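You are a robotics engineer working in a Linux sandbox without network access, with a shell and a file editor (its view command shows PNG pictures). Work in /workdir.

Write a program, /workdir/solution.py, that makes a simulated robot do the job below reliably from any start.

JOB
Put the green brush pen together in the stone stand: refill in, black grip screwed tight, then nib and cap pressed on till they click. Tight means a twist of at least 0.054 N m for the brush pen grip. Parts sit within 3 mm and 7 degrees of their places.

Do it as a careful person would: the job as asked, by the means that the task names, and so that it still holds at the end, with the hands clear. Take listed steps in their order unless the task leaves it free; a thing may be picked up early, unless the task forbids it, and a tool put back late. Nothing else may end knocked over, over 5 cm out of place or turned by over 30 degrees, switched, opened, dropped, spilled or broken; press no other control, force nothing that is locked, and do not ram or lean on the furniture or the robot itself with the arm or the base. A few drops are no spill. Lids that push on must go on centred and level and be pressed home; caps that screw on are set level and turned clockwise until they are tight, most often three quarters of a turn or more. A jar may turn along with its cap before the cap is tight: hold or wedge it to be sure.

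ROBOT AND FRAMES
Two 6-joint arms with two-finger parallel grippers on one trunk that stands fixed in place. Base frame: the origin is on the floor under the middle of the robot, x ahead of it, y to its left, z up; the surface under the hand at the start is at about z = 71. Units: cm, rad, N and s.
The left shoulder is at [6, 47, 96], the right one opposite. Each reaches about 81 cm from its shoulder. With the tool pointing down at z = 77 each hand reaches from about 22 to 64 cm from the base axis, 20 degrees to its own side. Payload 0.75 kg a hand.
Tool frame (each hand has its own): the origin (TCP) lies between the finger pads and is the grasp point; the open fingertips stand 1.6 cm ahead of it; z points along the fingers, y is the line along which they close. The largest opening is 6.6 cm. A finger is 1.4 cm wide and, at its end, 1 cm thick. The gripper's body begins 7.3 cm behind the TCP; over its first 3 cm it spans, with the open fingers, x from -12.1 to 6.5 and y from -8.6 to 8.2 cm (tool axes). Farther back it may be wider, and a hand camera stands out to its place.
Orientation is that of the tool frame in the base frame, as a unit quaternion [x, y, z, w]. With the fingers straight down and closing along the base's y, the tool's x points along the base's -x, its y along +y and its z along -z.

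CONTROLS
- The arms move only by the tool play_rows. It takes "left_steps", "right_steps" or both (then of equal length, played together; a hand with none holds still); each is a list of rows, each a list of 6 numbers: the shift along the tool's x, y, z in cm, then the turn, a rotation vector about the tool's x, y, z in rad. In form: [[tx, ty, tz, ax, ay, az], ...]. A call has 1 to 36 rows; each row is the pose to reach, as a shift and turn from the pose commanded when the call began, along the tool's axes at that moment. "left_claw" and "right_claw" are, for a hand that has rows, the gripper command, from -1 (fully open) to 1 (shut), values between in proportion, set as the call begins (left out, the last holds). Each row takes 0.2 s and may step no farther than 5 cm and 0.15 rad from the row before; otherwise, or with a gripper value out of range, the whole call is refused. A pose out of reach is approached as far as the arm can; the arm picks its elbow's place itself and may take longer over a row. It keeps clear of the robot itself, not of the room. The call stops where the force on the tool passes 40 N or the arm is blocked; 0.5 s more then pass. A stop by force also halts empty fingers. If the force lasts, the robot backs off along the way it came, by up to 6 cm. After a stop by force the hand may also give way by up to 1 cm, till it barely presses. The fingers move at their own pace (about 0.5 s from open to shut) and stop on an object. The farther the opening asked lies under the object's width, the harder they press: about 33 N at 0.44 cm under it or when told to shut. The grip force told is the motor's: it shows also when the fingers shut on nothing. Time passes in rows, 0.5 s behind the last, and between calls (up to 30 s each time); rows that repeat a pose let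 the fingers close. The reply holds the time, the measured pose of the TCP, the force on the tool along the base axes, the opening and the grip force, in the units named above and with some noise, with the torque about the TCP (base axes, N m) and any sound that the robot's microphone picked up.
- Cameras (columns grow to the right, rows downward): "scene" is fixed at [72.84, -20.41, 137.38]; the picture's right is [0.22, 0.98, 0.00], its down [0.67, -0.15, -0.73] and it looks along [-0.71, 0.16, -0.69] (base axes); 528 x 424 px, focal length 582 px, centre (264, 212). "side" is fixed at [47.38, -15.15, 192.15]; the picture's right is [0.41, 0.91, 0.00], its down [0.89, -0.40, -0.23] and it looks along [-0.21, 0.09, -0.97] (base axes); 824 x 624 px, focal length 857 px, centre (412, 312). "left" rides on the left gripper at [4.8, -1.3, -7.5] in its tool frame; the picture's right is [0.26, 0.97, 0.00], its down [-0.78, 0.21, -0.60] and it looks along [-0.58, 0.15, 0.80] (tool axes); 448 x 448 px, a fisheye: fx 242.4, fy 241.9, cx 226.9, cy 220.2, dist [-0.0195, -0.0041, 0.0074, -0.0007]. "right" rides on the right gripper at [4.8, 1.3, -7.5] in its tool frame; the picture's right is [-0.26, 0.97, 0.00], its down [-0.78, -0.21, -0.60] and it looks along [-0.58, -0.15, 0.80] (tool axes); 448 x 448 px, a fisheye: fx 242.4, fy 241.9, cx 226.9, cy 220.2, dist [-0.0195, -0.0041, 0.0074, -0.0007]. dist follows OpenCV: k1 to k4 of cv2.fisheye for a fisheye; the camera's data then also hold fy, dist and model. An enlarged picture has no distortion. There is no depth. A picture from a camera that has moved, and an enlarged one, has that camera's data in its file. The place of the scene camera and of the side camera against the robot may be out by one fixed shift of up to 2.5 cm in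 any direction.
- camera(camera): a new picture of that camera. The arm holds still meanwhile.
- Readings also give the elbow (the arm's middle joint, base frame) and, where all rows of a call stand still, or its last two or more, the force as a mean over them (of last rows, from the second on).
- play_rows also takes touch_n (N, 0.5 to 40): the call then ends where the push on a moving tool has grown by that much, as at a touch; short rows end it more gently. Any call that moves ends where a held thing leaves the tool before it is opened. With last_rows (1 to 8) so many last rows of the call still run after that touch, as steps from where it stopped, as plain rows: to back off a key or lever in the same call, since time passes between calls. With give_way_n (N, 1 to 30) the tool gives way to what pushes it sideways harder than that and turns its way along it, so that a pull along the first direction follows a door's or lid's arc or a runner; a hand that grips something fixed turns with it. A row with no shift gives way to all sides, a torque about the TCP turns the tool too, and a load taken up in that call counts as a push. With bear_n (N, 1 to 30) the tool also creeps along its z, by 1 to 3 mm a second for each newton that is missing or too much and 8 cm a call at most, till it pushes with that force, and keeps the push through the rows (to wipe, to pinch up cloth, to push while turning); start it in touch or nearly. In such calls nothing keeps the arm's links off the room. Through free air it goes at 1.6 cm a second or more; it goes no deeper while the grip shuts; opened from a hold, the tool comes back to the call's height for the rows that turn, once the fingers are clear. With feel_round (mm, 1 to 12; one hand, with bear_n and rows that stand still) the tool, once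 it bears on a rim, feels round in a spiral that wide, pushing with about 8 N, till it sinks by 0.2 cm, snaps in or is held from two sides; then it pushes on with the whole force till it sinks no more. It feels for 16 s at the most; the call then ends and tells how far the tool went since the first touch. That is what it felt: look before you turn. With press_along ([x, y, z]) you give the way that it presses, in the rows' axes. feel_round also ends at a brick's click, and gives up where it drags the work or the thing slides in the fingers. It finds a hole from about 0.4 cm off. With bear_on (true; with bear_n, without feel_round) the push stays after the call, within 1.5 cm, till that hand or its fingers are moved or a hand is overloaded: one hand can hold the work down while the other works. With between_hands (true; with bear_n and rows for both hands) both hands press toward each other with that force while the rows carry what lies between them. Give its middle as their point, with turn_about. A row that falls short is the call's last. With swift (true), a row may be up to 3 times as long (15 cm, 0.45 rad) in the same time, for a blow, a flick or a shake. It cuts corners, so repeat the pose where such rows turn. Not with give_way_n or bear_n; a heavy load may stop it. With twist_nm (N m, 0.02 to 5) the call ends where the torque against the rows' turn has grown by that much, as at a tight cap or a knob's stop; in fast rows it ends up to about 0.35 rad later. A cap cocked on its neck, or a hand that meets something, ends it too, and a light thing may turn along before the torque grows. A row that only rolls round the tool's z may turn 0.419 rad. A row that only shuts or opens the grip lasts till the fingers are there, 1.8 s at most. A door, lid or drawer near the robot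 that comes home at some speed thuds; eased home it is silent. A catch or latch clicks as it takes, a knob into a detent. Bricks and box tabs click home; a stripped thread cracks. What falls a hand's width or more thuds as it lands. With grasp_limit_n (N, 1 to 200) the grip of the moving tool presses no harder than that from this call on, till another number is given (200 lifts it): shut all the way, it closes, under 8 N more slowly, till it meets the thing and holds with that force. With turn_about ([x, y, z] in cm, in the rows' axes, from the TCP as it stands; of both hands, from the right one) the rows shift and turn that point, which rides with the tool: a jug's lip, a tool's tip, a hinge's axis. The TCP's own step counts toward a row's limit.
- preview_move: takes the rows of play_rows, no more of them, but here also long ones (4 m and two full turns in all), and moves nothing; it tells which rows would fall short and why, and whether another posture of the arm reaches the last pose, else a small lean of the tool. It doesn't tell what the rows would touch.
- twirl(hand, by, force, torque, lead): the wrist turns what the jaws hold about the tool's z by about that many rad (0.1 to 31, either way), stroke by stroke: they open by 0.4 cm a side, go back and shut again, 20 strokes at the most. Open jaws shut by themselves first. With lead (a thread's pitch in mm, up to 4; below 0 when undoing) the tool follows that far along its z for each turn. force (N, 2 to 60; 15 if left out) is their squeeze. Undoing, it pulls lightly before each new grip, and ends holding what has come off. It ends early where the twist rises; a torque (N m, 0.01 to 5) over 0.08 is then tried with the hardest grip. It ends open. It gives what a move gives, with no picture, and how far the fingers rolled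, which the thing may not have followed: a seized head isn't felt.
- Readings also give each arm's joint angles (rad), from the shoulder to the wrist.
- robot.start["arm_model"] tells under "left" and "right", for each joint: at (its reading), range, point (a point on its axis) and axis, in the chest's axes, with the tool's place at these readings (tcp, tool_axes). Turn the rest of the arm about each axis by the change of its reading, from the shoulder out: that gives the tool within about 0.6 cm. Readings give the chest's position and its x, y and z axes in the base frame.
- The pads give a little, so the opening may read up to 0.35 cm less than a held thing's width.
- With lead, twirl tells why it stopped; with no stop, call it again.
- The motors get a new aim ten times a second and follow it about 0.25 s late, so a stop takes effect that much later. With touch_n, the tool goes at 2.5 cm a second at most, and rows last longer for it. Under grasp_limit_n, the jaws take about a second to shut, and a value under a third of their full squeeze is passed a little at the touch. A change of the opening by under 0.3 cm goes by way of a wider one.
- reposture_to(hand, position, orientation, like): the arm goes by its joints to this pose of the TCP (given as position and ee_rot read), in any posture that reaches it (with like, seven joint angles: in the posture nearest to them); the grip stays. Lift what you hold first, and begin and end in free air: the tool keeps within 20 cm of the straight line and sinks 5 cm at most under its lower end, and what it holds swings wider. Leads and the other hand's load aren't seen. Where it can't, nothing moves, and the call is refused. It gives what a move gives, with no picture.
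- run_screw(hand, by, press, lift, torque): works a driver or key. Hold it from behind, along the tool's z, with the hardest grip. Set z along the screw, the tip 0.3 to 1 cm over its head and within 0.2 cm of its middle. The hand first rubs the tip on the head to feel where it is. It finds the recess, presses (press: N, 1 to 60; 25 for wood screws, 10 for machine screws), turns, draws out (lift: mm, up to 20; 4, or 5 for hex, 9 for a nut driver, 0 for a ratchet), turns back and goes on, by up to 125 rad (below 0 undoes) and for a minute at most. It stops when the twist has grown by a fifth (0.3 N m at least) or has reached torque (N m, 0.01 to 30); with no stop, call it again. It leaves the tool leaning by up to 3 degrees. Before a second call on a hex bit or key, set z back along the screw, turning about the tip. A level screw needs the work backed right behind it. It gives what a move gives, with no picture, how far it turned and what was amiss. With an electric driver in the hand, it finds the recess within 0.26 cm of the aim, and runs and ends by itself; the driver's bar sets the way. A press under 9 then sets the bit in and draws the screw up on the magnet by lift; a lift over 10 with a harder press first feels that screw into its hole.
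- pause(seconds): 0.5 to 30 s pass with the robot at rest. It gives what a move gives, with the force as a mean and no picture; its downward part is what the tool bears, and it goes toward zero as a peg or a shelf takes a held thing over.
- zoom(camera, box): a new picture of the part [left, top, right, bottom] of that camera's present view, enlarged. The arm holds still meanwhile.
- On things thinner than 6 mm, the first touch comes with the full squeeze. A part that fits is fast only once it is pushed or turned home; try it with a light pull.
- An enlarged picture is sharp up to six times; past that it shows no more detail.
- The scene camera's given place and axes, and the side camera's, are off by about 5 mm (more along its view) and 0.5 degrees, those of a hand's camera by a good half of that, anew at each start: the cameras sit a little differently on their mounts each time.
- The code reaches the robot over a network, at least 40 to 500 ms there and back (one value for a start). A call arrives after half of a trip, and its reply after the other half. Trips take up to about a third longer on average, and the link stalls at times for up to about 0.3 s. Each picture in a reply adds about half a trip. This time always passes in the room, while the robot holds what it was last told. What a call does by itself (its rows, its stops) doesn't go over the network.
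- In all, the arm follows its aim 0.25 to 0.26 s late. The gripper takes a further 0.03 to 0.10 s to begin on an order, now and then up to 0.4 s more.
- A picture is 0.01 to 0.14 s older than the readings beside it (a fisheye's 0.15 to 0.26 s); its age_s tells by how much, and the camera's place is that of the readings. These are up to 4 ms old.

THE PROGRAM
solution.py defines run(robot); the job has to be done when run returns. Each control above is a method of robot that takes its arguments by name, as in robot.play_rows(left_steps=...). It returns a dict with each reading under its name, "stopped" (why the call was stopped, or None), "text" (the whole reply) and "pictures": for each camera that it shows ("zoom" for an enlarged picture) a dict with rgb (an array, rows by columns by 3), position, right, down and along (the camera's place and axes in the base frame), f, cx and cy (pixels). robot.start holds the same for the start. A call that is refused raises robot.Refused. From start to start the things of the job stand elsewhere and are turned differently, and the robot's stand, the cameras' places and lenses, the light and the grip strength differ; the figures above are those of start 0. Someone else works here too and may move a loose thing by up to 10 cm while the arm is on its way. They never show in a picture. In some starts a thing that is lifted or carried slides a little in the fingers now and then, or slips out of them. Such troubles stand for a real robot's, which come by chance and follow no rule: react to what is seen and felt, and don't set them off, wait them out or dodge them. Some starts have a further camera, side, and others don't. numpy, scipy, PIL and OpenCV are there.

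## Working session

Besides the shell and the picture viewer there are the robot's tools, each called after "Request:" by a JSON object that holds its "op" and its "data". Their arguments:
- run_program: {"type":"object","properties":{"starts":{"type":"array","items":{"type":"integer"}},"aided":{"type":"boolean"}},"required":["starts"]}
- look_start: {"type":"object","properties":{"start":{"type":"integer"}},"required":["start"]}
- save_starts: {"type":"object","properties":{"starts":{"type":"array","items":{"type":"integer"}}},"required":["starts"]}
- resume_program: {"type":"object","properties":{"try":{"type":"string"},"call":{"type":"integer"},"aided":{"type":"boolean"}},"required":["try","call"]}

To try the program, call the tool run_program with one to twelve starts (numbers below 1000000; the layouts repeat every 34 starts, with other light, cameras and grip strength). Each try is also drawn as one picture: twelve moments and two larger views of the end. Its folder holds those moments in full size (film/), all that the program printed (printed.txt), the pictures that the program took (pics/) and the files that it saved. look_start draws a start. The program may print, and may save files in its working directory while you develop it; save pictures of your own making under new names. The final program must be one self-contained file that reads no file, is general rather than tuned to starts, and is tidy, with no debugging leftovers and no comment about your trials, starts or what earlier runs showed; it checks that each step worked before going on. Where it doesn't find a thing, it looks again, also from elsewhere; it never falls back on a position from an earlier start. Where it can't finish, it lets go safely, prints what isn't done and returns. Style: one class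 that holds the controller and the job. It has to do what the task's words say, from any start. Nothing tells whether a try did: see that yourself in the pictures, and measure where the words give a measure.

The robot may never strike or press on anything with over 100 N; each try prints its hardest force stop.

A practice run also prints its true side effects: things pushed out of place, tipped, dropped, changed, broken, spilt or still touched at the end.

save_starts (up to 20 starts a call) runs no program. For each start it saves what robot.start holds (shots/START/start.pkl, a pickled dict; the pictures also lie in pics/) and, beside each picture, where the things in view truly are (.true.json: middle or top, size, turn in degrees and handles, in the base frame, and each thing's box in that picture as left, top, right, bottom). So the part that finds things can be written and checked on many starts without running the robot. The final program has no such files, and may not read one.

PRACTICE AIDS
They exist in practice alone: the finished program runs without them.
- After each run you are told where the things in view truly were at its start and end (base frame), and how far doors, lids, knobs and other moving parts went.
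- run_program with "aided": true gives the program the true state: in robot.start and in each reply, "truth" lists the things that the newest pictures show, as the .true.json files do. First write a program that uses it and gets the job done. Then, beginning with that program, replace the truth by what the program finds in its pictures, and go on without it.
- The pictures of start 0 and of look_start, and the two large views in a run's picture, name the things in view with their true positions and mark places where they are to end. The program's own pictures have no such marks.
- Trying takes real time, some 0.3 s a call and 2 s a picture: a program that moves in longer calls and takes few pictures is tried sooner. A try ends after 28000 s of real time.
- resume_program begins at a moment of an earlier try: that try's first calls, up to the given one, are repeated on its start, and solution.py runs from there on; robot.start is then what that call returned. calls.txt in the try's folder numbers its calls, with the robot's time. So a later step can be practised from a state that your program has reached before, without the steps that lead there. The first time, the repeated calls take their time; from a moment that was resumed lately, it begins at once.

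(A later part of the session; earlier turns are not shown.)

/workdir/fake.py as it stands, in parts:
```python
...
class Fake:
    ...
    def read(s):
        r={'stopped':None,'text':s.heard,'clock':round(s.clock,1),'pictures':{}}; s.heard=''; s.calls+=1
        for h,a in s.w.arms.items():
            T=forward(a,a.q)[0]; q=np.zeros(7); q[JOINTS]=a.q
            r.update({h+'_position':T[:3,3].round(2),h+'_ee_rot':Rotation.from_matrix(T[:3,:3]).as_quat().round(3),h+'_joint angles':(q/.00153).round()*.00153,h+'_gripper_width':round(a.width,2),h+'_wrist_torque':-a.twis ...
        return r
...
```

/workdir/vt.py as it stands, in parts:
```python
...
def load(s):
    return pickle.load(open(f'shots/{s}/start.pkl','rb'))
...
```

Request:
{"op": "run_program", "data": {"starts": [1001,1002,1003,1004,1005,1006,1007,1008,1009,1014,1017,1021], "aided": true}}

```text
start 1001: the program ran to its end; ended at 861 s after 289 calls; force stops 0; side effects: none; picture: runs/024_start1001/film.png
truly, at the start (base frame, cm): ink refill middle [39.0, 12.6, 78.2], turned -90.0 degrees; brush pen grip middle [39.0, -2.0, 77.1], turned -90.0 degrees; brush nib middle [39.0, 8.0, 76.3], turned -90.0 degrees; green brush pen cap middle [39.0, -6.6, 77.4], turned -90.0 degrees; brush pen barrel middle [39.0, 3.0, 77.4], turned -90.0 degrees; stone pen stand middle [37.0, 3.0, 73.3], turned -90.0 degrees; broad pen nib middle [62.6, -18.4, 71.4], turned to 0.0 degrees (shut 0.0, open 2.0); left table drawer middle [44.1, -17.0, 61.2], slid to 0.0 (shut 0.0, open 28.0); long double marker cap middle [65.2, -16.7, 71.6], turned 81.0 degrees; short grey twin marker cap middle [61.0, -32.7, 72.1], turned 92.0 degrees; short red twin marker cap middle [60.8, -32.0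, 71.4], turned 92.0 degrees; sponge middle [62.0, 19.0, 72.6]; white gel pen middle [63.6, -29.4, 71.4], turned -90.0 degrees; frosted gel pen middle [65.0, -27.0, 71.4], turned -97.0 degrees; short fine liner cap middle [60.6, -34.9, 71.4], turned 90.0 degrees; thick black marker middle [68.2, -14.7, 71.8], turned -97.0 degrees
truly, at the end (base frame, cm): ink refill middle [39.0, 3.0, 78.1], turned -128.0 degrees; brush pen grip middle [39.0, 3.0, 83.2], turned -121.0 degrees; brush nib middle [39.0, 3.0, 86.2], turned -46.0 degrees; green brush pen cap middle [39.0, 3.0, 86.2], turned -158.0 degrees; brush pen barrel middle [39.0, 3.0, 77.4], turned -90.0 degrees; stone pen stand middle [37.0, 3.0, 73.3], turned -90.0 degrees; left table drawer middle [44.1, -17.0, 61.2], slid to 0.0 (shut 0.0, open 28.0); sponge middle [62.0, 19.0, 72.6]; broad pen nib middle [62.6, -18.4, 71.4], turned to 0.0 degrees (shut 0.0, open 2.0); long double marker cap middle [65.2, -16.7, 71.6], turned 81.0 degrees; short red twin marker cap middle [60.8, -32.0, 71.4], turned 92.0 degrees; short grey twin marker cap middle [61.0, -32.7, 72.1], turned 92.0 degrees; white gel pen middle [63.6, -29.4, 71.4], turned -90.0 degrees; thick black marker middle [68.2, -14.7, 71.8], turned -97.0 degrees; frosted gel pen middle [65.0, -27.0, 71.4], turned -97.0 degrees; olive gel pen middle [68.3, -12.1, 71.4], turned -94.0 degrees
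truly, parts that move: broad pen nib turns from 0 (shut) to 2 (open) degrees: 0 at the start, 0 to 0 on the way, 0 at the end; left table drawer slides from 0 (shut) to 280 (open) mm: 0 at the start, 0 to 0 on the way, 0 at the end
1 setbacks; The brush pen is put together.

start 1002: the program ran to its end; ended at 950 s after 327 calls; force stops 0; side effects: none; picture: runs/024_start1002/film.png
truly, at the start (base frame, cm): ink refill middle [44.0, 7.6, 78.2], turned -90.0 degrees; brush pen grip middle [44.0, -7.0, 77.1], turned -90.0 degrees; brush nib middle [44.0, 3.0, 76.3], turned -90.0 degrees; green brush pen cap middle [44.0, -11.6, 77.4], turned -90.0 degrees; brush pen barrel middle [44.0, -2.0, 77.4], turned -90.0 degrees; stone pen stand middle [42.0, -2.0, 73.3], turned -90.0 degrees
truly, at the end (base frame, cm): ink refill middle [44.0, -2.0, 78.1], turned 0.0 degrees; brush pen grip middle [44.0, -2.0, 83.2], turned -131.0 degrees; brush nib middle [44.0, -2.0, 86.2], turned -49.0 degrees; green brush pen cap middle [44.0, -2.0, 86.2], turned -132.0 degrees; brush pen barrel middle [44.0, -2.0, 77.4], turned -90.0 degrees; stone pen stand middle [42.0, -2.0, 73.3], turned -90.0 degrees; left table drawer middle [49.1, -22.0, 61.2], slid to 0.0 (shut 0.0, open 28.0); sponge middle [67.0, 14.0, 72.6]; long double marker cap middle [70.2, -21.7, 71.6], turned 81.0 degrees
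truly, parts that move: left table drawer slides from 0 (shut) to 280 (open) mm: 0 at the start, 0 to 0 on the way, 0 at the end; broad pen nib turns from 0 (shut) to 2 (open) degrees: 0 at the start, 0 to 0 on the way, 0 at the end
0 setbacks; The brush pen is put together.

start 1003: the program ran to its end; ended at 872 s after 273 calls; force stops 0; side effects: none; picture: runs/024_start1003/film.png
truly, at the start (base frame, cm): ink refill middle [34.0, 7.6, 78.2], turned -90.0 degrees; brush pen grip middle [34.0, -7.0, 77.1], turned -90.0 degrees; brush nib middle [34.0, 3.0, 76.3], turned -90.0 degrees; green brush pen cap middle [34.0, -11.6, 77.4], turned -90.0 degrees; brush pen barrel middle [34.0, -2.0, 77.4], turned -90.0 degrees; stone pen stand middle [32.0, -2.0, 73.3], turned -90.0 degrees; long double marker cap middle [60.2, -21.7, 71.6], turned 81.0 degrees
truly, at the end (base frame, cm): ink refill middle [33.9, -2.0, 78.1], turned -148.0 degrees; brush pen grip middle [34.0, -2.0, 83.2], turned -118.0 degrees; brush nib middle [34.0, -2.0, 86.2], turned -49.0 degrees; green brush pen cap middle [34.0, -2.0, 86.2], turned -143.0 degrees; brush pen barrel middle [34.0, -2.0, 77.4], turned -90.0 degrees; stone pen stand middle [32.0, -2.0, 73.3], turned -90.0 degrees; left table drawer middle [39.2, -22.0, 61.2], slid to 0.0 (shut 0.0, open 28.0); sponge middle [57.0, 14.0, 72.6]; long double marker cap middle [60.2, -21.7, 71.6], turned 81.0 degrees; short red twin marker cap middle [55.8, -37.0, 71.4], turned 92.0 degrees; short grey twin marker cap middle [56.0, -37.6, 72.1], turned 92.0 degrees; white gel pen middle [58.6, -34.4, 71.4], turned -90.0 degrees; thick black marker middle [63.2, -19.7, 71.8], turned -97.0 degrees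; frosted gel pen middle [60.0, -31.9, 71.4], turned -97.0 degrees; olive gel pen middle [63.3, -17.1, 71.4], turned -94.0 degrees; grey rollerball pen middle [63.4, -13.5, 71.5], turned -92.0 degrees
truly, parts that move: left table drawer slides from 0 (shut) to 280 (open) mm: 0 at the start, 0 to 0 on the way, 0 at the end; broad pen nib turns from 0 (shut) to 2 (open) degrees: 0 at the start, 0 to 0 on the way, 0 at the end; pen button slides from 0 (shut) to 5 (open) mm: -0 at the start, -0 to -0 on the way, -0 at the end
0 setbacks; The brush pen is put together.

start 1004: the program ran to its end; ended at 1028 s after 320 calls; force stops 0; side effects: none; picture: runs/024_start1004/film.png
truly, at the start (base frame, cm): ink refill middle [49.0, 7.6, 78.2], turned -90.0 degrees; brush pen grip middle [49.0, -7.0, 77.1], turned -90.0 degrees; brush nib middle [49.0, 3.0, 76.3], turned -90.0 degrees; green brush pen cap middle [49.0, -11.6, 77.4], turned -90.0 degrees; brush pen barrel middle [49.0, -2.0, 77.4], turned -90.0 degrees; stone pen stand middle [47.0, -2.0, 73.3], turned -90.0 degrees; left table drawer middle [54.1, -22.0, 61.2], slid to 0.0 (shut 0.0, open 28.0); broad pen nib middle [72.6, -23.4, 71.4], turned to 0.0 degrees (shut 0.0, open 2.0); long double marker cap middle [75.2, -21.7, 71.6], turned 81.0 degrees
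truly, at the end (base frame, cm): ink refill middle [49.0, -2.0, 78.1], turned -145.0 degrees; brush pen grip middle [49.0, -2.0, 83.2], turned -132.0 degrees; brush nib middle [49.0, -2.0, 86.2], turned -31.0 degrees; green brush pen cap middle [49.0, -2.0, 86.2], turned -139.0 degrees; brush pen barrel middle [49.0, -2.0, 77.4], turned -90.0 degrees; stone pen stand middle [47.0, -2.0, 73.3], turned -90.0 degrees; left table drawer middle [54.1, -22.0, 61.2], slid to 0.0 (shut 0.0, open 28.0); sponge middle [72.0, 14.0, 72.6]; broad pen nib middle [72.6, -23.4, 71.4], turned to 0.0 degrees (shut 0.0, open 2.0)
truly, parts that move: left table drawer slides from 0 (shut) to 280 (open) mm: 0 at the start, 0 to 0 on the way, 0 at the end; broad pen nib turns from 0 (shut) to 2 (open) degrees: 0 at the start, 0 to 0 on the way, 0 at the end; pen button slides from 0 (shut) to 5 (open) mm: -0 at the start, -0 to -0 on the way, -0 at the end
0 setbacks; The brush pen is put together.

start 1005: the program ran to its end; ended at 899 s after 281 calls; force stops 0; side effects: none; picture: runs/024_start1005/film.png
truly, at the start (base frame, cm): ink refill middle [44.0, -2.4, 78.2], turned -90.0 degrees; brush pen grip middle [44.0, -17.0, 77.1], turned -90.0 degrees; brush nib middle [44.0, -7.0, 76.3], turned -90.0 degrees; green brush pen cap middle [44.0, -21.6, 77.4], turned -90.0 degrees; brush pen barrel middle [44.0, -12.0, 77.4], turned -90.0 degrees; stone pen stand middle [42.0, -12.0, 73.3], turned -90.0 degrees; sponge middle [67.0, 4.0, 72.6]
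truly, at the end (base frame, cm): ink refill middle [44.0, -12.0, 78.1], turned -113.0 degrees; brush pen grip middle [44.0, -12.0, 83.2], turned -125.0 degrees; brush nib middle [44.0, -12.0, 86.2], turned 10.0 degrees; green brush pen cap middle [44.0, -12.0, 86.2], turned -138.0 degrees; brush pen barrel middle [44.0, -12.0, 77.4], turned -90.0 degrees; stone pen stand middle [42.0, -12.0, 73.3], turned -90.0 degrees; left table drawer middle [49.1, -32.0, 61.2], slid to 0.0 (shut 0.0, open 28.0); sponge middle [67.0, 4.0, 72.6]
truly, parts that move: left table drawer slides from 0 (shut) to 280 (open) mm: 0 at the start, 0 to 0 on the way, 0 at the end; pen button slides from 0 (shut) to 5 (open) mm: -0 at the start, -0 to -0 on the way, -0 at the end; broad pen nib turns from 0 (shut) to 2 (open) degrees: 0 at the start, 0 to 0 on the way, 0 at the end
0 setbacks; The brush pen is put together.

start 1006: the program ran to its end; ended at 833 s after 282 calls; force stops 0; side effects: none; picture: runs/024_start1006/film.png
truly, at the start (base frame, cm): ink refill middle [39.0, 7.6, 78.2], turned -90.0 degrees; brush pen grip middle [39.0, -7.0, 77.1], turned -90.0 degrees; brush nib middle [39.0, 3.0, 76.3], turned -90.0 degrees; green brush pen cap middle [39.0, -11.6, 77.4], turned -90.0 degrees; brush pen barrel middle [39.0, -2.0, 77.4], turned -90.0 degrees; stone pen stand middle [37.0, -2.0, 73.3], turned -90.0 degrees; sponge middle [62.0, 14.0, 72.6]
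truly, at the end (base frame, cm): ink refill middle [39.0, -2.0, 78.1], turned -149.0 degrees; brush pen grip middle [39.0, -2.0, 83.2], turned -131.0 degrees; brush nib middle [39.0, -2.0, 86.2], turned -52.0 degrees; green brush pen cap middle [39.0, -2.0, 86.2], turned -145.0 degrees; brush pen barrel middle [39.0, -2.0, 77.4], turned -90.0 degrees; stone pen stand middle [37.0, -2.0, 73.3], turned -90.0 degrees; left table drawer middle [44.2, -22.0, 61.2], slid to 0.0 (shut 0.0, open 28.0); sponge middle [62.0, 14.0, 72.6]; broad pen nib middle [62.6, -23.4, 71.4], turned to 0.0 degrees (shut 0.0, open 2.0); long double marker cap middle [65.2, -21.7, 71.6], turned 81.0 degrees; short red twin marker cap middle [60.8, -37.0, 71.4], turned 92.0 degrees; short grey twin marker cap middle [61.0, -37.6, 72.1], turned 92.0 degrees; white gel pen middle [63.6, -34.4, 71.4], turned -90.0 degrees
truly, parts that move: left table drawer slides from 0 (shut) to 280 (open) mm: 0 at the start, 0 to 0 on the way, 0 at the end; broad pen nib turns from 0 (shut) to 2 (open) degrees: 0 at the start, 0 to 0 on the way, 0 at the end; pen button slides from 0 (shut) to 5 (open) mm: -0 at the start, -0 to -0 on the way, -0 at the end
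0 setbacks; The brush pen is put together.

start 1007: the program ran to its end; ended at 859 s after 285 calls; force stops 0; side effects: none; picture: runs/024_start1007/film.png
truly, at the start (base frame, cm): ink refill middle [39.0, 2.6, 78.2], turned -90.0 degrees; brush pen grip middle [39.0, -12.0, 77.1], turned -90.0 degrees; brush nib middle [39.0, -2.0, 76.3], turned -90.0 degrees; green brush pen cap middle [39.0, -16.6, 77.4], turned -90.0 degrees; brush pen barrel middle [39.0, -7.0, 77.4], turned -90.0 degrees; stone pen stand middle [37.0, -7.0, 73.3], turned -90.0 degrees; sponge middle [62.0, 9.0, 72.6]; broad pen nib middle [62.6, -28.4, 71.4], turned to 0.0 degrees (shut 0.0, open 2.0); left table drawer middle [44.1, -27.0, 61.2], slid to 0.0 (shut 0.0, open 28.0); long double marker cap middle [65.2, -26.7, 71.6], turned 81.0 degrees; white gel pen middle [63.6, -39.4, 71.4], turned -90.0 degrees; frosted gel pen middle [65.0, -37.0, 71.4], turned -97.0 degrees; thick black marker middle [68.2, -24.7, 71.8], turned -97.0 degrees
truly, at the end (base frame, cm): ink refill middle [38.9, -7.0, 78.1], turned -96.0 degrees; brush pen grip middle [39.0, -7.0, 83.2], turned -118.0 degrees; brush nib middle [39.0, -7.0, 86.2], turned -50.0 degrees; green brush pen cap middle [39.0, -7.0, 86.2], turned -144.0 degrees; brush pen barrel middle [39.0, -7.0, 77.4], turned -90.0 degrees; stone pen stand middle [37.0, -7.0, 73.3], turned -90.0 degrees; left table drawer middle [44.1, -27.0, 61.2], slid to 0.0 (shut 0.0, open 28.0); sponge middle [62.0, 9.0, 72.6]; broad pen nib middle [62.6, -28.4, 71.4], turned to 0.0 degrees (shut 0.0, open 2.0); long double marker cap middle [65.2, -26.7, 71.6], turned 81.0 degrees
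truly, parts that move: broad pen nib turns from 0 (shut) to 2 (open) degrees: 0 at the start, 0 to 0 on the way, 0 at the end; left table drawer slides from 0 (shut) to 280 (open) mm: 0 at the start, 0 to 0 on the way, 0 at the end; pen button slides from 0 (shut) to 5 (open) mm: -0 at the start, -0 to -0 on the way, -0 at the end
0 setbacks; The brush pen is put together.

start 1008: the program ran to its end; ended at 823 s after 283 calls; force stops 0; side effects: none; picture: runs/024_start1008/film.png
truly, at the start (base frame, cm): ink refill middle [49.0, -2.4, 78.2], turned -90.0 degrees; brush pen grip middle [49.0, -17.0, 77.1], turned -90.0 degrees; brush nib middle [49.0, -7.0, 76.3], turned -90.0 degrees; green brush pen cap middle [49.0, -21.6, 77.4], turned -90.0 degrees; brush pen barrel middle [49.0, -12.0, 77.4], turned -90.0 degrees; stone pen stand middle [47.0, -12.0, 73.3], turned -90.0 degrees; white gel pen middle [73.6, -44.4, 71.4], turned -90.0 degrees; broad pen nib middle [72.6, -33.4, 71.4], turned to 0.0 degrees (shut 0.0, open 2.0); blue gel pen middle [74.0, -48.6, 71.9], turned -89.0 degrees; frosted gel pen middle [75.0, -42.0, 71.4], turned -97.0 degrees; left table drawer middle [54.1, -32.0, 61.2], slid to 0.0 (shut 0.0, open 28.0)
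truly, at the end (base frame, cm): ink refill middle [48.9, -12.1, 78.1], turned -95.0 degrees; brush pen grip middle [49.0, -12.0, 83.2], turned -145.0 degrees; brush nib middle [49.0, -12.0, 86.2], turned 9.0 degrees; green brush pen cap middle [49.0, -12.0, 86.2], turned -141.0 degrees; brush pen barrel middle [49.0, -12.0, 77.4], turned -90.0 degrees; stone pen stand middle [47.0, -12.0, 73.3], turned -90.0 degrees; left table drawer middle [54.1, -32.0, 61.2], slid to 0.0 (shut 0.0, open 28.0); sponge middle [72.0, 4.0, 72.6]
truly, parts that move: broad pen nib turns from 0 (shut) to 2 (open) degrees: 0 at the start, 0 to 0 on the way, 0 at the end; left table drawer slides from 0 (shut) to 280 (open) mm: 0 at the start, 0 to 0 on the way, 0 at the end; pen button slides from 0 (shut) to 5 (open) mm: -0 at the start, -0 to -0 on the way, -0 at the end
0 setbacks; The brush pen is put together.

start 1009: the program ran to its end; ended at 944 s after 327 calls; force stops 0; side effects: none; picture: runs/024_start1009/film.png
truly, at the start (base frame, cm): ink refill middle [44.0, 17.6, 78.2], turned -90.0 degrees; brush pen grip middle [44.0, 3.0, 77.1], turned -90.0 degrees; brush nib middle [44.0, 13.0, 76.3], turned -90.0 degrees; green brush pen cap middle [44.0, -1.6, 77.4], turned -90.0 degrees; brush pen barrel middle [44.0, 8.0, 77.4], turned -90.0 degrees; stone pen stand middle [42.0, 8.0, 73.3], turned -90.0 degrees; sponge middle [67.0, 24.0, 72.6]; dried-out brown marker middle [78.7, 29.6, 71.7], turned -90.0 degrees
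truly, at the end (base frame, cm): ink refill middle [44.0, 8.0, 78.1], turned -58.0 degrees; brush pen grip middle [44.0, 8.0, 83.2], turned -69.0 degrees; brush nib middle [44.0, 8.0, 86.2], turned -34.0 degrees; green brush pen cap middle [44.0, 8.0, 86.2], turned -84.0 degrees; brush pen barrel middle [44.0, 8.0, 77.4], turned -90.0 degrees; stone pen stand middle [42.0, 8.0, 73.3], turned -90.0 degrees; left table drawer middle [49.2, -12.0, 61.2], slid to 0.0 (shut 0.0, open 28.0); broad pen nib middle [67.6, -13.4, 71.4], turned to 0.0 degrees (shut 0.0, open 2.0); sponge middle [67.0, 24.0, 72.6]; long double marker cap middle [70.2, -11.7, 71.6], turned 81.0 degrees; short red twin marker cap middle [65.8, -27.0, 71.4], turned 92.0 degrees; short grey twin marker cap middle [66.0, -27.6, 72.1], turned 92.0 degrees; white gel pen middle [68.6, -24.4, 71.4], turned -90.0 degrees; thick black marker middle [73.2, -9.7, 71.8], turned -97.0 degrees; frosted gel pen middle [70.0, -21.9, 71.4], turned -97.0 degrees; olive gel pen middle [73.3, -7.1, 71.4], turned -94.0 degrees
truly, parts that move: left table drawer slides from 0 (shut) to 280 (open) mm: 0 at the start, 0 to 0 on the way, 0 at the end; broad pen nib turns from 0 (shut) to 2 (open) degrees: 0 at the start, 0 to 0 on the way, 0 at the end; pen button slides from 0 (shut) to 5 (open) mm: -0 at the start, -0 to -0 on the way, -0 at the end
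0 setbacks; The brush pen is put together.

start 1014: the program ran to its end; ended at 887 s after 291 calls; force stops 0; side effects: none; picture: runs/024_start1014/film.png
truly, at the start (base frame, cm): ink refill middle [49.0, -2.4, 78.2], turned -90.0 degrees; brush pen grip middle [49.0, -17.0, 77.1], turned -90.0 degrees; brush nib middle [49.0, -7.0, 76.3], turned -90.0 degrees; green brush pen cap middle [49.0, -21.6, 77.4], turned -90.0 degrees; brush pen barrel middle [49.0, -12.0, 77.4], turned -90.0 degrees; stone pen stand middle [47.0, -12.0, 73.3], turned -90.0 degrees
truly, at the end (base frame, cm): ink refill middle [49.0, -12.0, 78.1], turned -94.0 degrees; brush pen grip middle [49.0, -12.0, 83.2], turned -143.0 degrees; brush nib middle [49.0, -12.0, 86.2], turned 28.0 degrees; green brush pen cap middle [49.0, -12.0, 86.2], turned -140.0 degrees; brush pen barrel middle [49.0, -12.0, 77.4], turned -90.0 degrees; stone pen stand middle [47.0, -12.0, 73.3], turned -90.0 degrees; left table drawer middle [54.1, -32.0, 61.2], slid to 0.0 (shut 0.0, open 28.0); sponge middle [72.0, 4.0, 72.6]
truly, parts that move: left table drawer slides from 0 (shut) to 280 (open) mm: 0 at the start, 0 to 0 on the way, 0 at the end; broad pen nib turns from 0 (shut) to 2 (open) degrees: 0 at the start, 0 to 0 on the way, 0 at the end; pen button slides from 0 (shut) to 5 (open) mm: -0 at the start, -0 to -0 on the way, -0 at the end
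0 setbacks; The brush pen is put together.

start 1017: the program ran to its end; ended at 912 s after 300 calls; force stops 0; side effects: none; picture: runs/024_start1017/film.png
truly, at the start (base frame, cm): ink refill middle [44.0, 17.6, 78.2], turned -90.0 degrees; brush pen grip middle [44.0, 3.0, 77.1], turned -90.0 degrees; brush nib middle [44.0, 13.0, 76.3], turned -90.0 degrees; green brush pen cap middle [44.0, -1.6, 77.4], turned -90.0 degrees; brush pen barrel middle [44.0, 8.0, 77.4], turned -90.0 degrees; stone pen stand middle [42.0, 8.0, 73.3], turned -90.0 degrees; sponge middle [67.0, 24.0, 72.6]; left table drawer middle [49.1, -12.0, 61.2], slid to 0.0 (shut 0.0, open 28.0)
truly, at the end (base frame, cm): ink refill middle [44.0, 8.1, 78.1], turned -141.0 degrees; brush pen grip middle [44.0, 8.0, 83.2], turned -77.0 degrees; brush nib middle [44.0, 8.0, 86.2], turned -47.0 degrees; green brush pen cap middle [44.0, 8.0, 86.2], turned -86.0 degrees; brush pen barrel middle [44.0, 8.0, 77.4], turned -90.0 degrees; stone pen stand middle [42.0, 8.0, 73.3], turned -90.0 degrees; left table drawer middle [49.1, -12.0, 61.2], slid to 0.0 (shut 0.0, open 28.0); broad pen nib middle [67.6, -13.4, 71.4], turned to 0.0 degrees (shut 0.0, open 2.0); sponge middle [67.0, 24.0, 72.6]; long double marker cap middle [70.2, -11.7, 71.6], turned 81.0 degrees; short red twin marker cap middle [65.8, -27.0, 71.4], turned 92.0 degrees; short grey twin marker cap middle [66.0, -27.7, 72.1], turned 92.0 degrees; white gel pen middle [68.6, -24.4, 71.4], turned -90.0 degrees; thick black marker middle [73.2, -9.7, 71.8], turned -97.0 degrees; frosted gel pen middle [70.0, -22.0, 71.4], turned -97.0 degrees; olive gel pen middle [73.3, -7.1, 71.4], turned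 -94.0 degrees
truly, parts that move: left table drawer slides from 0 (shut) to 280 (open) mm: 0 at the start, 0 to 0 on the way, 0 at the end; broad pen nib turns from 0 (shut) to 2 (open) degrees: 0 at the start, 0 to 0 on the way, 0 at the end; pen button slides from 0 (shut) to 5 (open) mm: -0 at the start, -0 to -0 on the way, -0 at the end
0 setbacks; The brush pen is put together.

start 1021: the program ran to its end; ended at 917 s after 301 calls; force stops 0; side effects: none; picture: runs/024_start1021/film.png
truly, at the start (base frame, cm): ink refill middle [34.0, 17.6, 78.2], turned -90.0 degrees; brush pen grip middle [31.2, 5.7, 76.5], turned 87.0 degrees; brush nib middle [34.0, 13.0, 76.3], turned -90.0 degrees; green brush pen cap middle [34.0, -1.6, 77.4], turned -90.0 degrees; brush pen barrel middle [34.0, 8.0, 77.4], turned -90.0 degrees; stone pen stand middle [32.0, 8.0, 73.3], turned -90.0 degrees; long double marker cap middle [60.2, -11.7, 71.6], turned 81.0 degrees; thick black marker middle [63.2, -9.7, 71.8], turned -97.0 degrees; olive gel pen middle [63.3, -7.1, 71.4], turned -94.0 degrees; grey rollerball pen middle [63.4, -3.5, 71.5], turned -92.0 degrees; frosted gel pen middle [60.0, -22.0, 71.4], turned -97.0 degrees; grey twin-tip pen middle [63.7, -14.5, 71.4], turned -100.0 degrees; pen button middle [64.6, -8.1, 71.4], slid to -0.0 (shut 0.0, open 0.5); white gel pen middle [58.6, -24.4, 71.4], turned -90.0 degrees; sponge middle [57.0, 24.0, 72.6]; peach gel pen middle [64.6, -13.5, 71.5], turned -99.0 degrees
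truly, at the end (base frame, cm): ink refill middle [33.9, 8.0, 78.1], turned -151.0 degrees; brush pen grip middle [34.0, 8.0, 83.2], turned 39.0 degrees; brush nib middle [34.0, 8.0, 86.2], turned -50.0 degrees; green brush pen cap middle [34.0, 8.0, 86.2], turned -85.0 degrees; brush pen barrel middle [34.0, 8.0, 77.4], turned -90.0 degrees; stone pen stand middle [32.0, 8.0, 73.3], turned -90.0 degrees; broad pen nib middle [57.6, -13.4, 71.4], turned to 0.0 degrees (shut 0.0, open 2.0); sponge middle [57.0, 24.0, 72.6]; long double marker cap middle [60.2, -11.7, 71.6], turned 81.0 degrees; short red twin marker cap middle [55.8, -27.0, 71.4], turned 92.0 degrees; short grey twin marker cap middle [56.0, -27.7, 72.1], turned 92.0 degrees; white gel pen middle [58.6, -24.4, 71.4], turned -90.0 degrees; frosted gel pen middle [60.0, -22.0, 71.4], turned -97.0 degrees; thick black marker middle [63.2, -9.7, 71.8], turned -97.0 degrees; olive gel pen middle [63.3, -7.1, 71.4], turned -94.0 degrees; short fine liner cap middle [55.6, -29.9, 71.4], turned 90.0 degrees
truly, parts that move: pen button slides from 0 (shut) to 5 (open) mm: -0 at the start, -0 to -0 on the way, -0 at the end; left table drawer slides from 0 (shut) to 280 (open) mm: 0 at the start, 0 to 0 on the way, 0 at the end; broad pen nib turns from 0 (shut) to 2 (open) degrees: 0 at the start, 0 to 0 on the way, 0 at the end
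0 setbacks; The brush pen is put together.
```

```bash
cd /workdir; cat > st.py <<'E'
import sys,glob,re,pickle,numpy as np
for d in sorted(glob.glob(f'/workdir/runs/{int(sys.argv[1]):03d}_*')):
    T=open(d+'/dbg.txt').read(); L=pickle.load(open(d+'/log.pkl','rb')); lines=T.split('\n')
    F=max(np.linalg.norm(r[h+'_ft_force']) for c,k,r in L if 'left_position' in r for h in('left','right'))
    tips={}
    for l in lines:
        m=re.match(r'\s+(\w+) \[.*tips at \[(.*?)\] axis in tool \[(.*?)\]',l)
        if m: tips.setdefault(m[1],[]).append([float(x) for x in (m[2]+' '+m[3]).split()])
    S=T[T.find('>> plan_strokes'):T.find('>> screw_grip')]
    st=re.findall(r'>> stroke .*? (\S+) (\S+) -> \((\S+), (\w+)',S)
    print(d.split('start')[1],re.findall(r"plan_strokes -> (\S+ \S+)",T),' '.join(f"{float(c):.1f}{'T' if e=='True' else ''}{'' if float(b)==20 else '@%.0f'%float(b)}" for a,b,c,e in st) or S.count('torque grew')//2,
      'heard',','.join(re.findall(r'heard: ([^\']*)',T)),'F%.0f'%F,'insF',len(re.findall('insert .*-> False',T)),'BAD',T.count('BAD'),'gaps',*re.findall(r'seat_gap \w+ -> (\S+)',T),'share',*[min([float(x) for x in re.findall(rf'inspect {n} .* -> (\S+)',T)] or [9]) for n in('refill','grip','nib','cap')])
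    print('     ',' '.join(f"{k}:{len(v)//2} z{v[1][2]:.2f}>{v[-1][2]:.2f} a{v[1][3]:.0f}>{v[-1][3]:.0f}" for k,v in tips.items() if len(v)>1),*[l for l in lines if 'Setback' in l or 'Error' in l])
E
python st.py 24; grep -a -B14 -A3 "Setback" runs/024_start1001/dbg.txt | cut -c1-200
```

```text
1001 ["namespace(cost=np.float64(2.576745004714298), arm=namespace(name='left',"] 2 heard snap,snap F18 insF 1 BAD 0 gaps inf 0.048 0.046 0.403 0.02 0.026 0.013 share 0.0 0.8 0.824 0.707
      refill:2 z8.26>8.24 a-19>-19 grip:3 z1.06>1.05 a-21>-21 nib:2 z2.06>2.03 a-10>-9 cap:4 z2.07>2.05 a-29>-29 Setback in putting the refill in: the refill is not home
1002 ["namespace(cost=np.float64(5.455878992966349), arm=namespace(name='right',"] 4 heard snap,snap F22 insF 0 BAD 0 gaps 0.014 0.399 0.017 0.012 0.01 share 0.722 0.712 0.764 0.667
      refill:2 z8.71>8.77 a-27>-27 grip:2 z1.06>1.06 a-19>-19 nib:2 z1.97>1.95 a-29>-28 cap:4 z2.03>2.27 a-31>-32
1003 ["namespace(cost=np.float64(1.9223332910906687), arm=namespace(name='right',"] 2 heard snap,snap F19 insF 0 BAD 0 gaps 0.03 0.4 0.019 0.016 0.012 share 0.738 0.689 0.872 0.739
      refill:2 z8.27>8.27 a-19>-19 grip:2 z0.93>0.93 a-10>-10 nib:2 z2.10>2.09 a-20>-20 cap:4 z2.11>2.10 a-19>-19
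1004 ["namespace(cost=np.float64(6.612616367299859), arm=namespace(name='right',"] 3 heard snap,snap F21 insF 0 BAD 0 gaps 0.022 0.396 0.02 0.034 0.011 share 0.707 0.81 0.802 0.75
      refill:2 z8.37>8.37 a-36>-36 grip:2 z1.13>1.13 a-29>-29 nib:2 z1.96>1.95 a-37>-37 cap:4 z2.07>2.07 a-30>-30
1005 ["namespace(cost=np.float64(1.695726091001738), arm=namespace(name='right',"] 2 heard snap,snap F19 insF 0 BAD 0 gaps 0.035 0.408 0.022 0.029 0.014 share 0.687 0.633 0.701 0.578
      refill:2 z8.26>8.26 a-19>-19 grip:2 z1.09>1.34 a-10>-9 nib:2 z1.89>1.89 a-30>-29 cap:4 z2.24>2.25 a-21>-22
1006 ["namespace(cost=np.float64(3.3648644848616334), arm=namespace(name='right',"] 2 heard snap,snap F27 insF 1 BAD 0 gaps 0.02 0.393 0.022 0.018 0.008 share 0.721 0.66 0.877 0.754
      refill:2 z8.16>8.17 a-28>-28 grip:3 z1.03>1.04 a-10>-10 nib:2 z2.15>2.15 a-20>-20 cap:4 z2.10>2.09 a-21>-21
1007 ["namespace(cost=np.float64(1.5442429479687303), arm=namespace(name='right',"] 2 heard snap,snap F18 insF 0 BAD 0 gaps 0.03 0.399 0.015 0.016 0.014 share 0.802 0.698 0.883 0.78
      refill:2 z8.35>8.36 a-19>-19 grip:2 z1.15>1.15 a-10>-10 nib:2 z1.87>1.86 a-29>-29 cap:4 z2.15>2.15 a-20>-20
1008 ["namespace(cost=np.float64(3.1614630217505653), arm=namespace(name='right',"] 2 heard snap,snap F26 insF 0 BAD 0 gaps 0.028 0.393 0.024 0.01 0.011 share 0.799 0.705 0.652 0.774
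      refill:2 z8.04>8.03 a-27>-27 grip:2 z1.02>1.02 a-10>-10 nib:2 z1.97>1.99 a-37>-39 cap:4 z1.98>1.99 a-18>-18
1009 ["namespace(cost=np.float64(2.5990081222440757), arm=namespace(name='left',"] 2 heard snap,snap F23 insF 3 BAD 0 gaps 0.027 0.394 0.026 0.023 0.017 share 0.776 0.739 0.853 0.769
      refill:2 z8.18>8.17 a-19>-20 grip:8 z1.19>1.18 a-10>-12 nib:2 z2.07>2.05 a-20>-20 cap:4 z1.98>1.97 a-19>-19
1014 ["namespace(cost=np.float64(3.1431840828040314), arm=namespace(name='right',"] 2 heard snap,snap F19 insF 0 BAD 0 gaps 0.042 0.398 0.027 0.015 0.011 share 0.728 0.628 0.842 0.728
      refill:3 z8.32>8.32 a-28>-28 grip:2 z0.80>0.79 a-10>-10 nib:2 z1.97>1.97 a-37>-37 cap:4 z2.18>2.19 a-19>-20
1017 ["namespace(cost=np.float64(2.451102178606051), arm=namespace(name='left',"] 2 heard snap,snap F21 insF 1 BAD 0 gaps 0.028 0.401 0.032 0.051 0.012 share 0.838 0.723 0.809 0.769
      refill:2 z8.30>8.31 a-19>-19 grip:4 z1.22>1.23 a-9>-9 nib:2 z1.91>1.92 a-10>-11 cap:4 z1.96>1.95 a-19>-19
1021 ["namespace(cost=np.float64(1.5393808947884982), arm=namespace(name='left',"] 2 heard snap,snap F15 insF 0 BAD 0 gaps 0.034 0.393 0.03 0.007 0.012 share 0.873 0.0 0.782 0.8
      refill:2 z8.27>8.28 a-19>-19 grip:2 z1.02>1.05 a42>42 nib:2 z1.96>1.97 a-10>-10 cap:4 z2.09>2.08 a-10>-10
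49 l mv 1 by [-0.02 -0.04 -0.11] miss [ 0.02 -0.05 -0.02] dq [ 0  0  1  1 -4  0] F [3.8, -4.1, -0.3] w 0.87
50 l mv 16 by [-0.01  0.45 -6.09] miss [ 0.03 -0.01  0.03] dq [ 0  0 -1  0  1  1] F [-4.6, 5.8, -1.6] w 0.87
50 >> insert left refill -> True cpu 0.8 clock 193.8
52 l mv 3 by [-0.05 -0.04  3.  ] miss [ 0.05  0.01 -0.34] dq [ 0 10 -6 -2  5  0] F [4.7, -8.1, -1.5] w 2.45
52 >> let_go left refill barrel -> None cpu 0.1 clock 197.6
54 see ok l.sta=82/82 l.bar=80/124 l.gri=48/76 l.nib=47/54 l.ref=20/45 r.sta=93/94 r.bar=121/157 r.gri=24/37 r.cap=32/35 r.ref=16/59 1.6s
      left corr [ 0.02  0.04 -0.02] [ 0.   -0.01  0.03]
      right corr [ 0.02 -0.05 -0.14] [ 0.27  0.1  -0.03]
      refill [ 0.11 -0.01 -2.06] tilt [-0.98  0.14]
54 see ok l.sta=82/82 l.bar=78/124 l.gri=50/76 l.nib=46/54 l.ref=22/43 r.sta=92/95 r.bar=122/157 r.gri=27/37 r.cap=33/35 r.ref=20/57 3.1s
      refill [ 0.1  -0.01 -2.17] tilt [-0.86  0.09]
54 >> inspect refill .. (0.04, 0.04, 0.5, 0.03, 0.03) -> 0 cpu 6.7 clock 197.6
      TRUE [0.  0.  2.5] 0 EST [0.02 0.01 3.08]
54 >> seat_gap refill -> inf cpu 6.8 clock 197.6
Setback in putting the refill in: the refill is not home
55 l mv 8 by [-10.81  14.19   6.65] miss [ 0.04 -0.05  0.53] dq [  1 -15   1  -4  -4   0] F [1.3, -0.2, -0.4] w 6.55
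56 r mv 17 by [-9.66  3.29 11.51] miss [-0.01  0.05  0.02] dq [ 1 -1  1 -1 -4  5] F [1.0, 3.4, -1.1] w 6.6
58 see ok l.sta=111/114 l.bar=50/52 l.gri=26/26 l.nib=27/32 l.cap=22/22 0.5s
```

```bash
cd /workdir && awk '/>> lift .* grip/{f=1} f{print} />> let_go .* grip/{if(f)exit}' runs/024_start1009/dbg.txt | grep -av "see ok\|corr\|TRUE\|inspect" | cut -c1-170 | head -90
```

```text
73 >> lift left grip -> None cpu 0.6 clock 284.8
74 l mv 11 by [0.29 5.01 7.24] miss [-0.08 -0.06  0.06] dq [ 3 -2  2 -3 -1  1] F [-4.3, 4.2, -3.2] w 1.7
74 >> watch_pose right [45.66  8.95 83.1 ] .. -> [32.19  2.35 89.1 ] cpu 3.8 clock 292.1
75 r mv 12 by [-2.19 11.17 -4.8 ] miss [-0.12 -0.03 -0.14] dq [2 1 2 0 1 3] F [-0.9, -0.1, -0.1] w 6.57
      grip [ 0.01 -0.04  9.79] tilt [ 0.17 -0.3 ] tips at [ 0.06 -0.01  1.19] axis in tool [-10.42   0.65]
      grip [ 0.01 -0.04  9.79] tilt [ 0.12 -0.22] tips at [ 0.06 -0.01  1.19] axis in tool [-10.34   0.64]
79 l mv 3 by [-0.03  0.02 -1.75] miss [ 0.02  0.02 -0.04] dq [-1  0  2  0 -3 -4] F [-0.3, -0.8, -2.6] w 1.7
      grip [ 0.05 -0.    8.03] tilt [-0.22  0.08] tips at [ 0.08 -0.01  1.17] axis in tool [-10.08   0.57]
      grip [ 0.05 -0.    8.04] tilt [-0.21  0.05] tips at [ 0.08 -0.01  1.17] axis in tool [-10.12   0.57]
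82 l mv 1 by [-0.06  0.01 -0.01] miss [ 0.06 -0.04  0.11] dq [ 0 -1 -2 -2  0  0] F [4.9, -5.3, -1.2] w 1.7
83 l mv 1 by [-0.06  0.03 -0.11] miss [-0.08  0.1  -0.13] dq [ 0  2  0 -1  5  0] F [-1.6, 2.7, -2.1] w 1.7
84 l mv 1 by [ 0.07 -0.1   0.13] miss [ 0.11 -0.01  0.19] dq [ 0 -3  0 -3 -2  0] F [-2.1, 4.2, -3.0] w 1.7
85 l mv 1 by [-0.11  0.01 -0.19] miss [0.03 0.03 0.06] dq [ 0 -1  0 -3  1  0] F [10.5, -10.0, 0.7] w 1.7
85 >> line_up left grip 10.83 -> None cpu 12.7 clock 327.3
86 l mv 2 by [-0.03 -0.03 -0.25] miss [-0.02  0.07 -0.09] dq [ 0  1  2 -1  0 -2] F [-5.4, 6.0, -3.8] w 1.7
87 l mv 2 by [ 0.02 -0.07 -0.25] miss [ 0.01 -0.   -0.01] dq [ 1  0  0 -2 -1  0] F [1.7, -2.2, -2.5] w 1.7
88 l mv 4 by [-0.01 -0.01 -0.5 ] miss [ 0.03 -0.01  0.04] dq [ 0 -1  0 -1 -2  0] F [4.8, -5.3, -1.5] w 1.7
89 l mv 6 by [-0.03  0.   -0.8 ] miss [ 0.03 -0.04  0.22] dq [ 0 -4  0 -1  0  0] F [-6.6, 6.6, -1.4] w 1.7
90 l mv 2 by [-0.03  0.04 -0.25] miss [ 0.01 -0.02  0.24] dq [ 0 -4  0  0  2  0] F [-8.1, 8.0, -2.4] w 1.7
91 l mv 2 by [-0.01  0.02 -0.25] miss [ 0.06 -0.07  0.25] dq [ 0 -4 -1  1  0  1] F [-3.4, 4.0, 1.5] w 1.7
92 l mv 2 by [-0.05  0.07 -0.25] miss [ 0.03 -0.04  0.23] dq [ 0 -4  0  0  0 -1] F [7.1, -6.8, 6.8] w 1.71
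93 l mv 1 by [0. 0. 0.] miss [ 0.02 -0.04  0.03] dq [ 0 -1  0  2 -2  0] F [5.2, -4.8, -0.1] w 1.71
93 >> insert left grip -> False cpu 0.8 clock 345.6
94 l mv 3 by [-0.06  0.12  2.28] miss [ 0.04 -0.03  0.04] dq [ 0  0 -2 -1  0 -1] F [1.4, -2.3, -2.1] w 1.71
      grip [ 0.03 -0.02  8.77] tilt [-0.22 -0.19] tips at [ 0.08 -0.01  1.17] axis in tool [-10.35   0.46]
      grip [ 0.03 -0.02  8.77] tilt [-0.21 -0.19] tips at [ 0.08 -0.01  1.17] axis in tool [-10.36   0.46]
97 l mv 3 by [-0.02 -0.   -0.73] miss [-0.11 -0.05  0.06] dq [ 3 -1 -1 -1  4  2] F [-5.6, 5.5, -1.8] w 1.71
98 l mv 1 by [0.1  0.04 0.01] miss [-0.02 -0.05  0.02] dq [ 1  0  0 -1  0  1] F [1.6, -1.4, -1.9] w 1.71
      grip [-0.05 -0.05  8.14] tilt [-0.23 -0.65] tips at [ 0.09 -0.01  1.16] axis in tool [-10.25   0.39]
      grip [-0.05 -0.05  8.14] tilt [-0.16 -0.72] tips at [ 0.08 -0.01  1.17] axis in tool [-10.36   0.41]
101 l mv 1 by [ 0.04  0.05 -0.1 ] miss [ 0.05 -0.04 -0.14] dq [ 1  3 -1 -4 -3  2] F [0.1, 0.8, -3.1] w 1.71
101 >> line_up left grip 10.83 -> None cpu 12.0 clock 367.1
102 l mv 2 by [-0.05  0.03 -0.25] miss [-0.01 -0.02  0.16] dq [ 0  0 -5 -1  8  0] F [-10.1, 11.2, -4.1] w 1.71
103 l mv 2 by [ 0.01  0.01 -0.25] miss [ 0.05 -0.04  0.16] dq [ 0 -3 -1  0 -1  0] F [3.1, -3.6, -0.5] w 1.71
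104 l mv 2 by [-0.04  0.04 -0.25] miss [ 0.01 -0.03  0.22] dq [ 0 -4  0  0  1  0] F [3.9, -4.4, -0.2] w 1.71
105 l mv 2 by [-0.01  0.03 -0.25] miss [-0.01 -0.01 -0.09] dq [ 0  1  0  1 -1  0] F [5.9, -6.8, 1.3] w 1.71
106 l mv 4 by [ 0.01  0.   -0.5 ] miss [ 0.02 -0.06  0.05] dq [ 0 -1  0  1 -2  0] F [4.3, -4.6, -1.8] w 1.71
107 l mv 6 by [-0.01  0.05 -0.8 ] miss [ 0.09 -0.12  0.38] dq [ 0 -7  1  2 -5  0] F [-0.4, -0.3, -0.8] w 1.71
108 l mv 3 by [-0.09  0.12 -0.25] miss [-0.01 -0.03  0.26] dq [ 0 -4 -1  1  3 -1] F [-5.0, 4.7, -1.7] w 1.71
109 l mv 2 by [ 0.01  0.03 -0.25] miss [ 0.07 -0.1   0.21] dq [ 0 -3 -1  1 -3  0] F [-2.6, 4.1, 1.8] w 1.71
110 l mv 2 by [-0.06  0.1  -0.25] miss [-0.08  0.    0.22] dq [ 0 -5  0  1  5  0] F [-2.9, 3.5, 5.2] w 1.71
111 l mv 1 by [0. 0. 0.] miss [ 0.02 -0.03  0.03] dq [ 0  0 -1  0 -1  0] F [5.4, -5.7, -0.8] w 1.71
111 >> insert left grip -> False cpu 1.1 clock 390.2
112 l mv 3 by [0.04 0.12 2.29] miss [-0.01 -0.14  0.14] dq [ 1  0 -4  3  2  1] F [-6.7, 7.7, -3.3] w 1.71
      grip [-0.02 -0.11  8.88] tilt [ 0.19 -0.32] tips at [ 0.1  -0.01  1.16] axis in tool [-10.95   0.35]
      grip [-0.02 -0.11  8.88] tilt [ 0.22 -0.36] tips at [ 0.09 -0.01  1.16] axis in tool [-10.98   0.36]
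115 l mv 3 by [ 0.02  0.09 -0.84] miss [ 0.04  0.02 -0.04] dq [ 0  2 -2 -3  2  1] F [-7.1, 6.1, -4.0] w 1.71
      grip [0.02 0.05 7.95] tilt [ 0.59 -1.39] tips at [ 0.08 -0.01  1.19] axis in tool [-11.32   0.38]
      grip [0.02 0.05 7.94] tilt [ 0.54 -1.32] tips at [ 0.08 -0.01  1.19] axis in tool [-11.25   0.37]
118 l mv 1 by [-0.06 -0.02  0.1 ] miss [ 0.06  0.06 -0.  ] dq [ 0 -1  2 -6 -2  7] F [4.0, -3.5, -2.6] w 1.71
119 l mv 1 by [-0.06 -0.06  0.  ] miss [-0.05 -0.06  0.04] dq [ 0  0  0  5  1 -2] F [0.1, -1.7, -2.0] w 1.71
120 l mv 1 by [ 0.06  0.05 -0.  ] miss [0.01 0.01 0.02] dq [ 1  0  0 -2  0  3] F [2.4, -1.6, -2.3] w 1.71
120 >> line_up left grip 10.83 -> None cpu 12.1 clock 413.6
121 l mv 2 by [-0.01 -0.01 -0.25] miss [-0.   -0.09  0.15] dq [ 1 -3  0 -1 -2  1] F [8.7, -10.9, 0.6] w 1.71
122 l mv 2 by [-0.    0.08 -0.25] miss [-0.   -0.06  0.21] dq [ 0 -4  0  3 -1  0] F [3.0, -2.3, 0.1] w 1.71
123 l mv 2 by [ 0.01  0.06 -0.25] miss [-0.13  0.05 -0.22] dq [0 3 2 3 2 0] F [4.3, -4.8, 0.8] w 1.71
124 l mv 2 by [ 0.13 -0.06 -0.25] miss [ 0.01 -0.07  0.26] dq [ 0 -5  0  3 -1  0] F [-2.3, 3.0, -2.7] w 1.71
125 l mv 2 by [-0.    0.07 -0.25] miss [-0.08  0.02 -0.24] dq [0 4 0 3 2 0] F [4.5, -5.6, -0.5] w 1.71
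126 l mv 2 by [ 0.09 -0.03 -0.25] miss [-0.04 -0.04  0.01] dq [0 0 0 3 0 0] F [-4.1, 4.0, -3.3] w 1.71
127 l mv 4 by [ 0.05  0.03 -0.5 ] miss [-0.04 -0.04  0.2 ] dq [ 0 -4  0  3  3  0] F [-0.5, 0.5, -2.6] w 1.71
128 l mv 2 by [ 0.04  0.03 -0.25] miss [-0.01 -0.05  0.23] dq [ 0 -4  0  3  1  0] F [-6.3, 6.7, -2.8] w 1.71
129 l mv 2 by [ 0.01  0.06 -0.25] miss [ 0.03 -0.06  0.19] dq [ 0 -4  2  2 -3  0] F [-3.6, 3.0, 1.4] w 1.71
130 l mv 2 by [-0.03  0.06 -0.25] miss [ 0.05 -0.07  0.23] dq [ 0 -4  0  1 -1  0] F [6.6, -8.1, 6.3] w 1.71
131 l mv 1 by [0. 0. 0.] miss [ 0.03 -0.04  0.04] dq [ 0 -1  0  0 -3  0] F [3.1, -3.4, -0.8] w 1.71
131 >> insert left grip -> False cpu 1.1 clock 437.7
132 l mv 3 by [-0.07  0.13  2.32] miss [ 0.11 -0.19 -0.  ] dq [ 2  3 -4 -1 -6  4] F [11.6, -13.0, 1.0] w 1.71
      grip [ 0.13 -0.23  8.76] tilt [-0.3 -0.1] tips at [ 0.09 -0.01  1.17] axis in tool [-11.49   0.24]
      grip [ 0.13 -0.23  8.76] tilt [-0.28 -0.14] tips at [ 0.09 -0.01  1.17] axis in tool [-11.55   0.25]
135 l mv 3 by [-0.09  0.2  -0.73] miss [-0.03  0.05  0.08] dq [ 1 -4  4 -3 -1  4] F [-4.6, 4.9, -2.9] w 1.71
      grip [-0.01  0.04  8.12] tilt [ 0.15 -1.01] tips at [ 0.09 -0.01  1.18] axis in tool [-11.52   0.26]
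      grip [-0.01  0.04  8.12] tilt [ 0.16 -1.03] tips at [ 0.09 -0.01  1.18] axis in tool [-11.56   0.27]
137 >> line_up left grip 10.83 -> None cpu 10.1 clock 448.4
138 l mv 2 by [ 0.   -0.03 -0.25] miss [-0.   -0.04 -0.13] dq [ 1  3 -1 -1 -2  0] F [12.2, -13.1, -0.6] w 1.71
139 l mv 2 by [ 0.    0.03 -0.25] miss [-0.02  0.02 -0.14] dq [ 0  2  2  1 -2 -1] F [-3.2, 3.9, -2.7] w 1.71
140 l mv 2 by [ 0.02 -0.02 -0.25] miss [-0.   -0.03 -0.02] dq [ 0  0  0  2 -1  0] F [-1.5, 3.0, -3.1] w 1.71
141 l mv 4 by [ 0.01  0.02 -0.5 ] miss [ 0.01 -0.03  0.08] dq [ 0 -1  0  1  0  0] F [5.1, -4.5, 0.3] w 1.71
142 l mv 6 by [-0.    0.02 -0.8 ] miss [ 0.08 -0.08  0.58] dq [  0 -11   1   1  -1   1] F [-3.6, 4.2, 0.6] w 1.71
143 l mv 2 by [-0.08  0.09 -0.25] miss [-0.01 -0.02  0.2 ] dq [ 0 -3 -1  0  3  0] F [5.9, -5.7, 3.3] w 1.71
144 l mv 2 by [ 0.01  0.02 -0.25] miss [-0.1   0.07 -0.35] dq [ 0  7 -2  2  5 -1] F [-3.0, 2.3, -1.7] w 1.7
144 >> insert left grip -> True cpu 0.6 clock 469.8
146 l mv 3 by [0.03 0.01 3.  ] miss [-0.07  0.03  0.11] dq [ 0 -4  3  2  0  1] F [-6.7, 7.1, -2.9] w 3.3
146 >> let_go left grip barrel -> None cpu 0.1 clock 473.4
```

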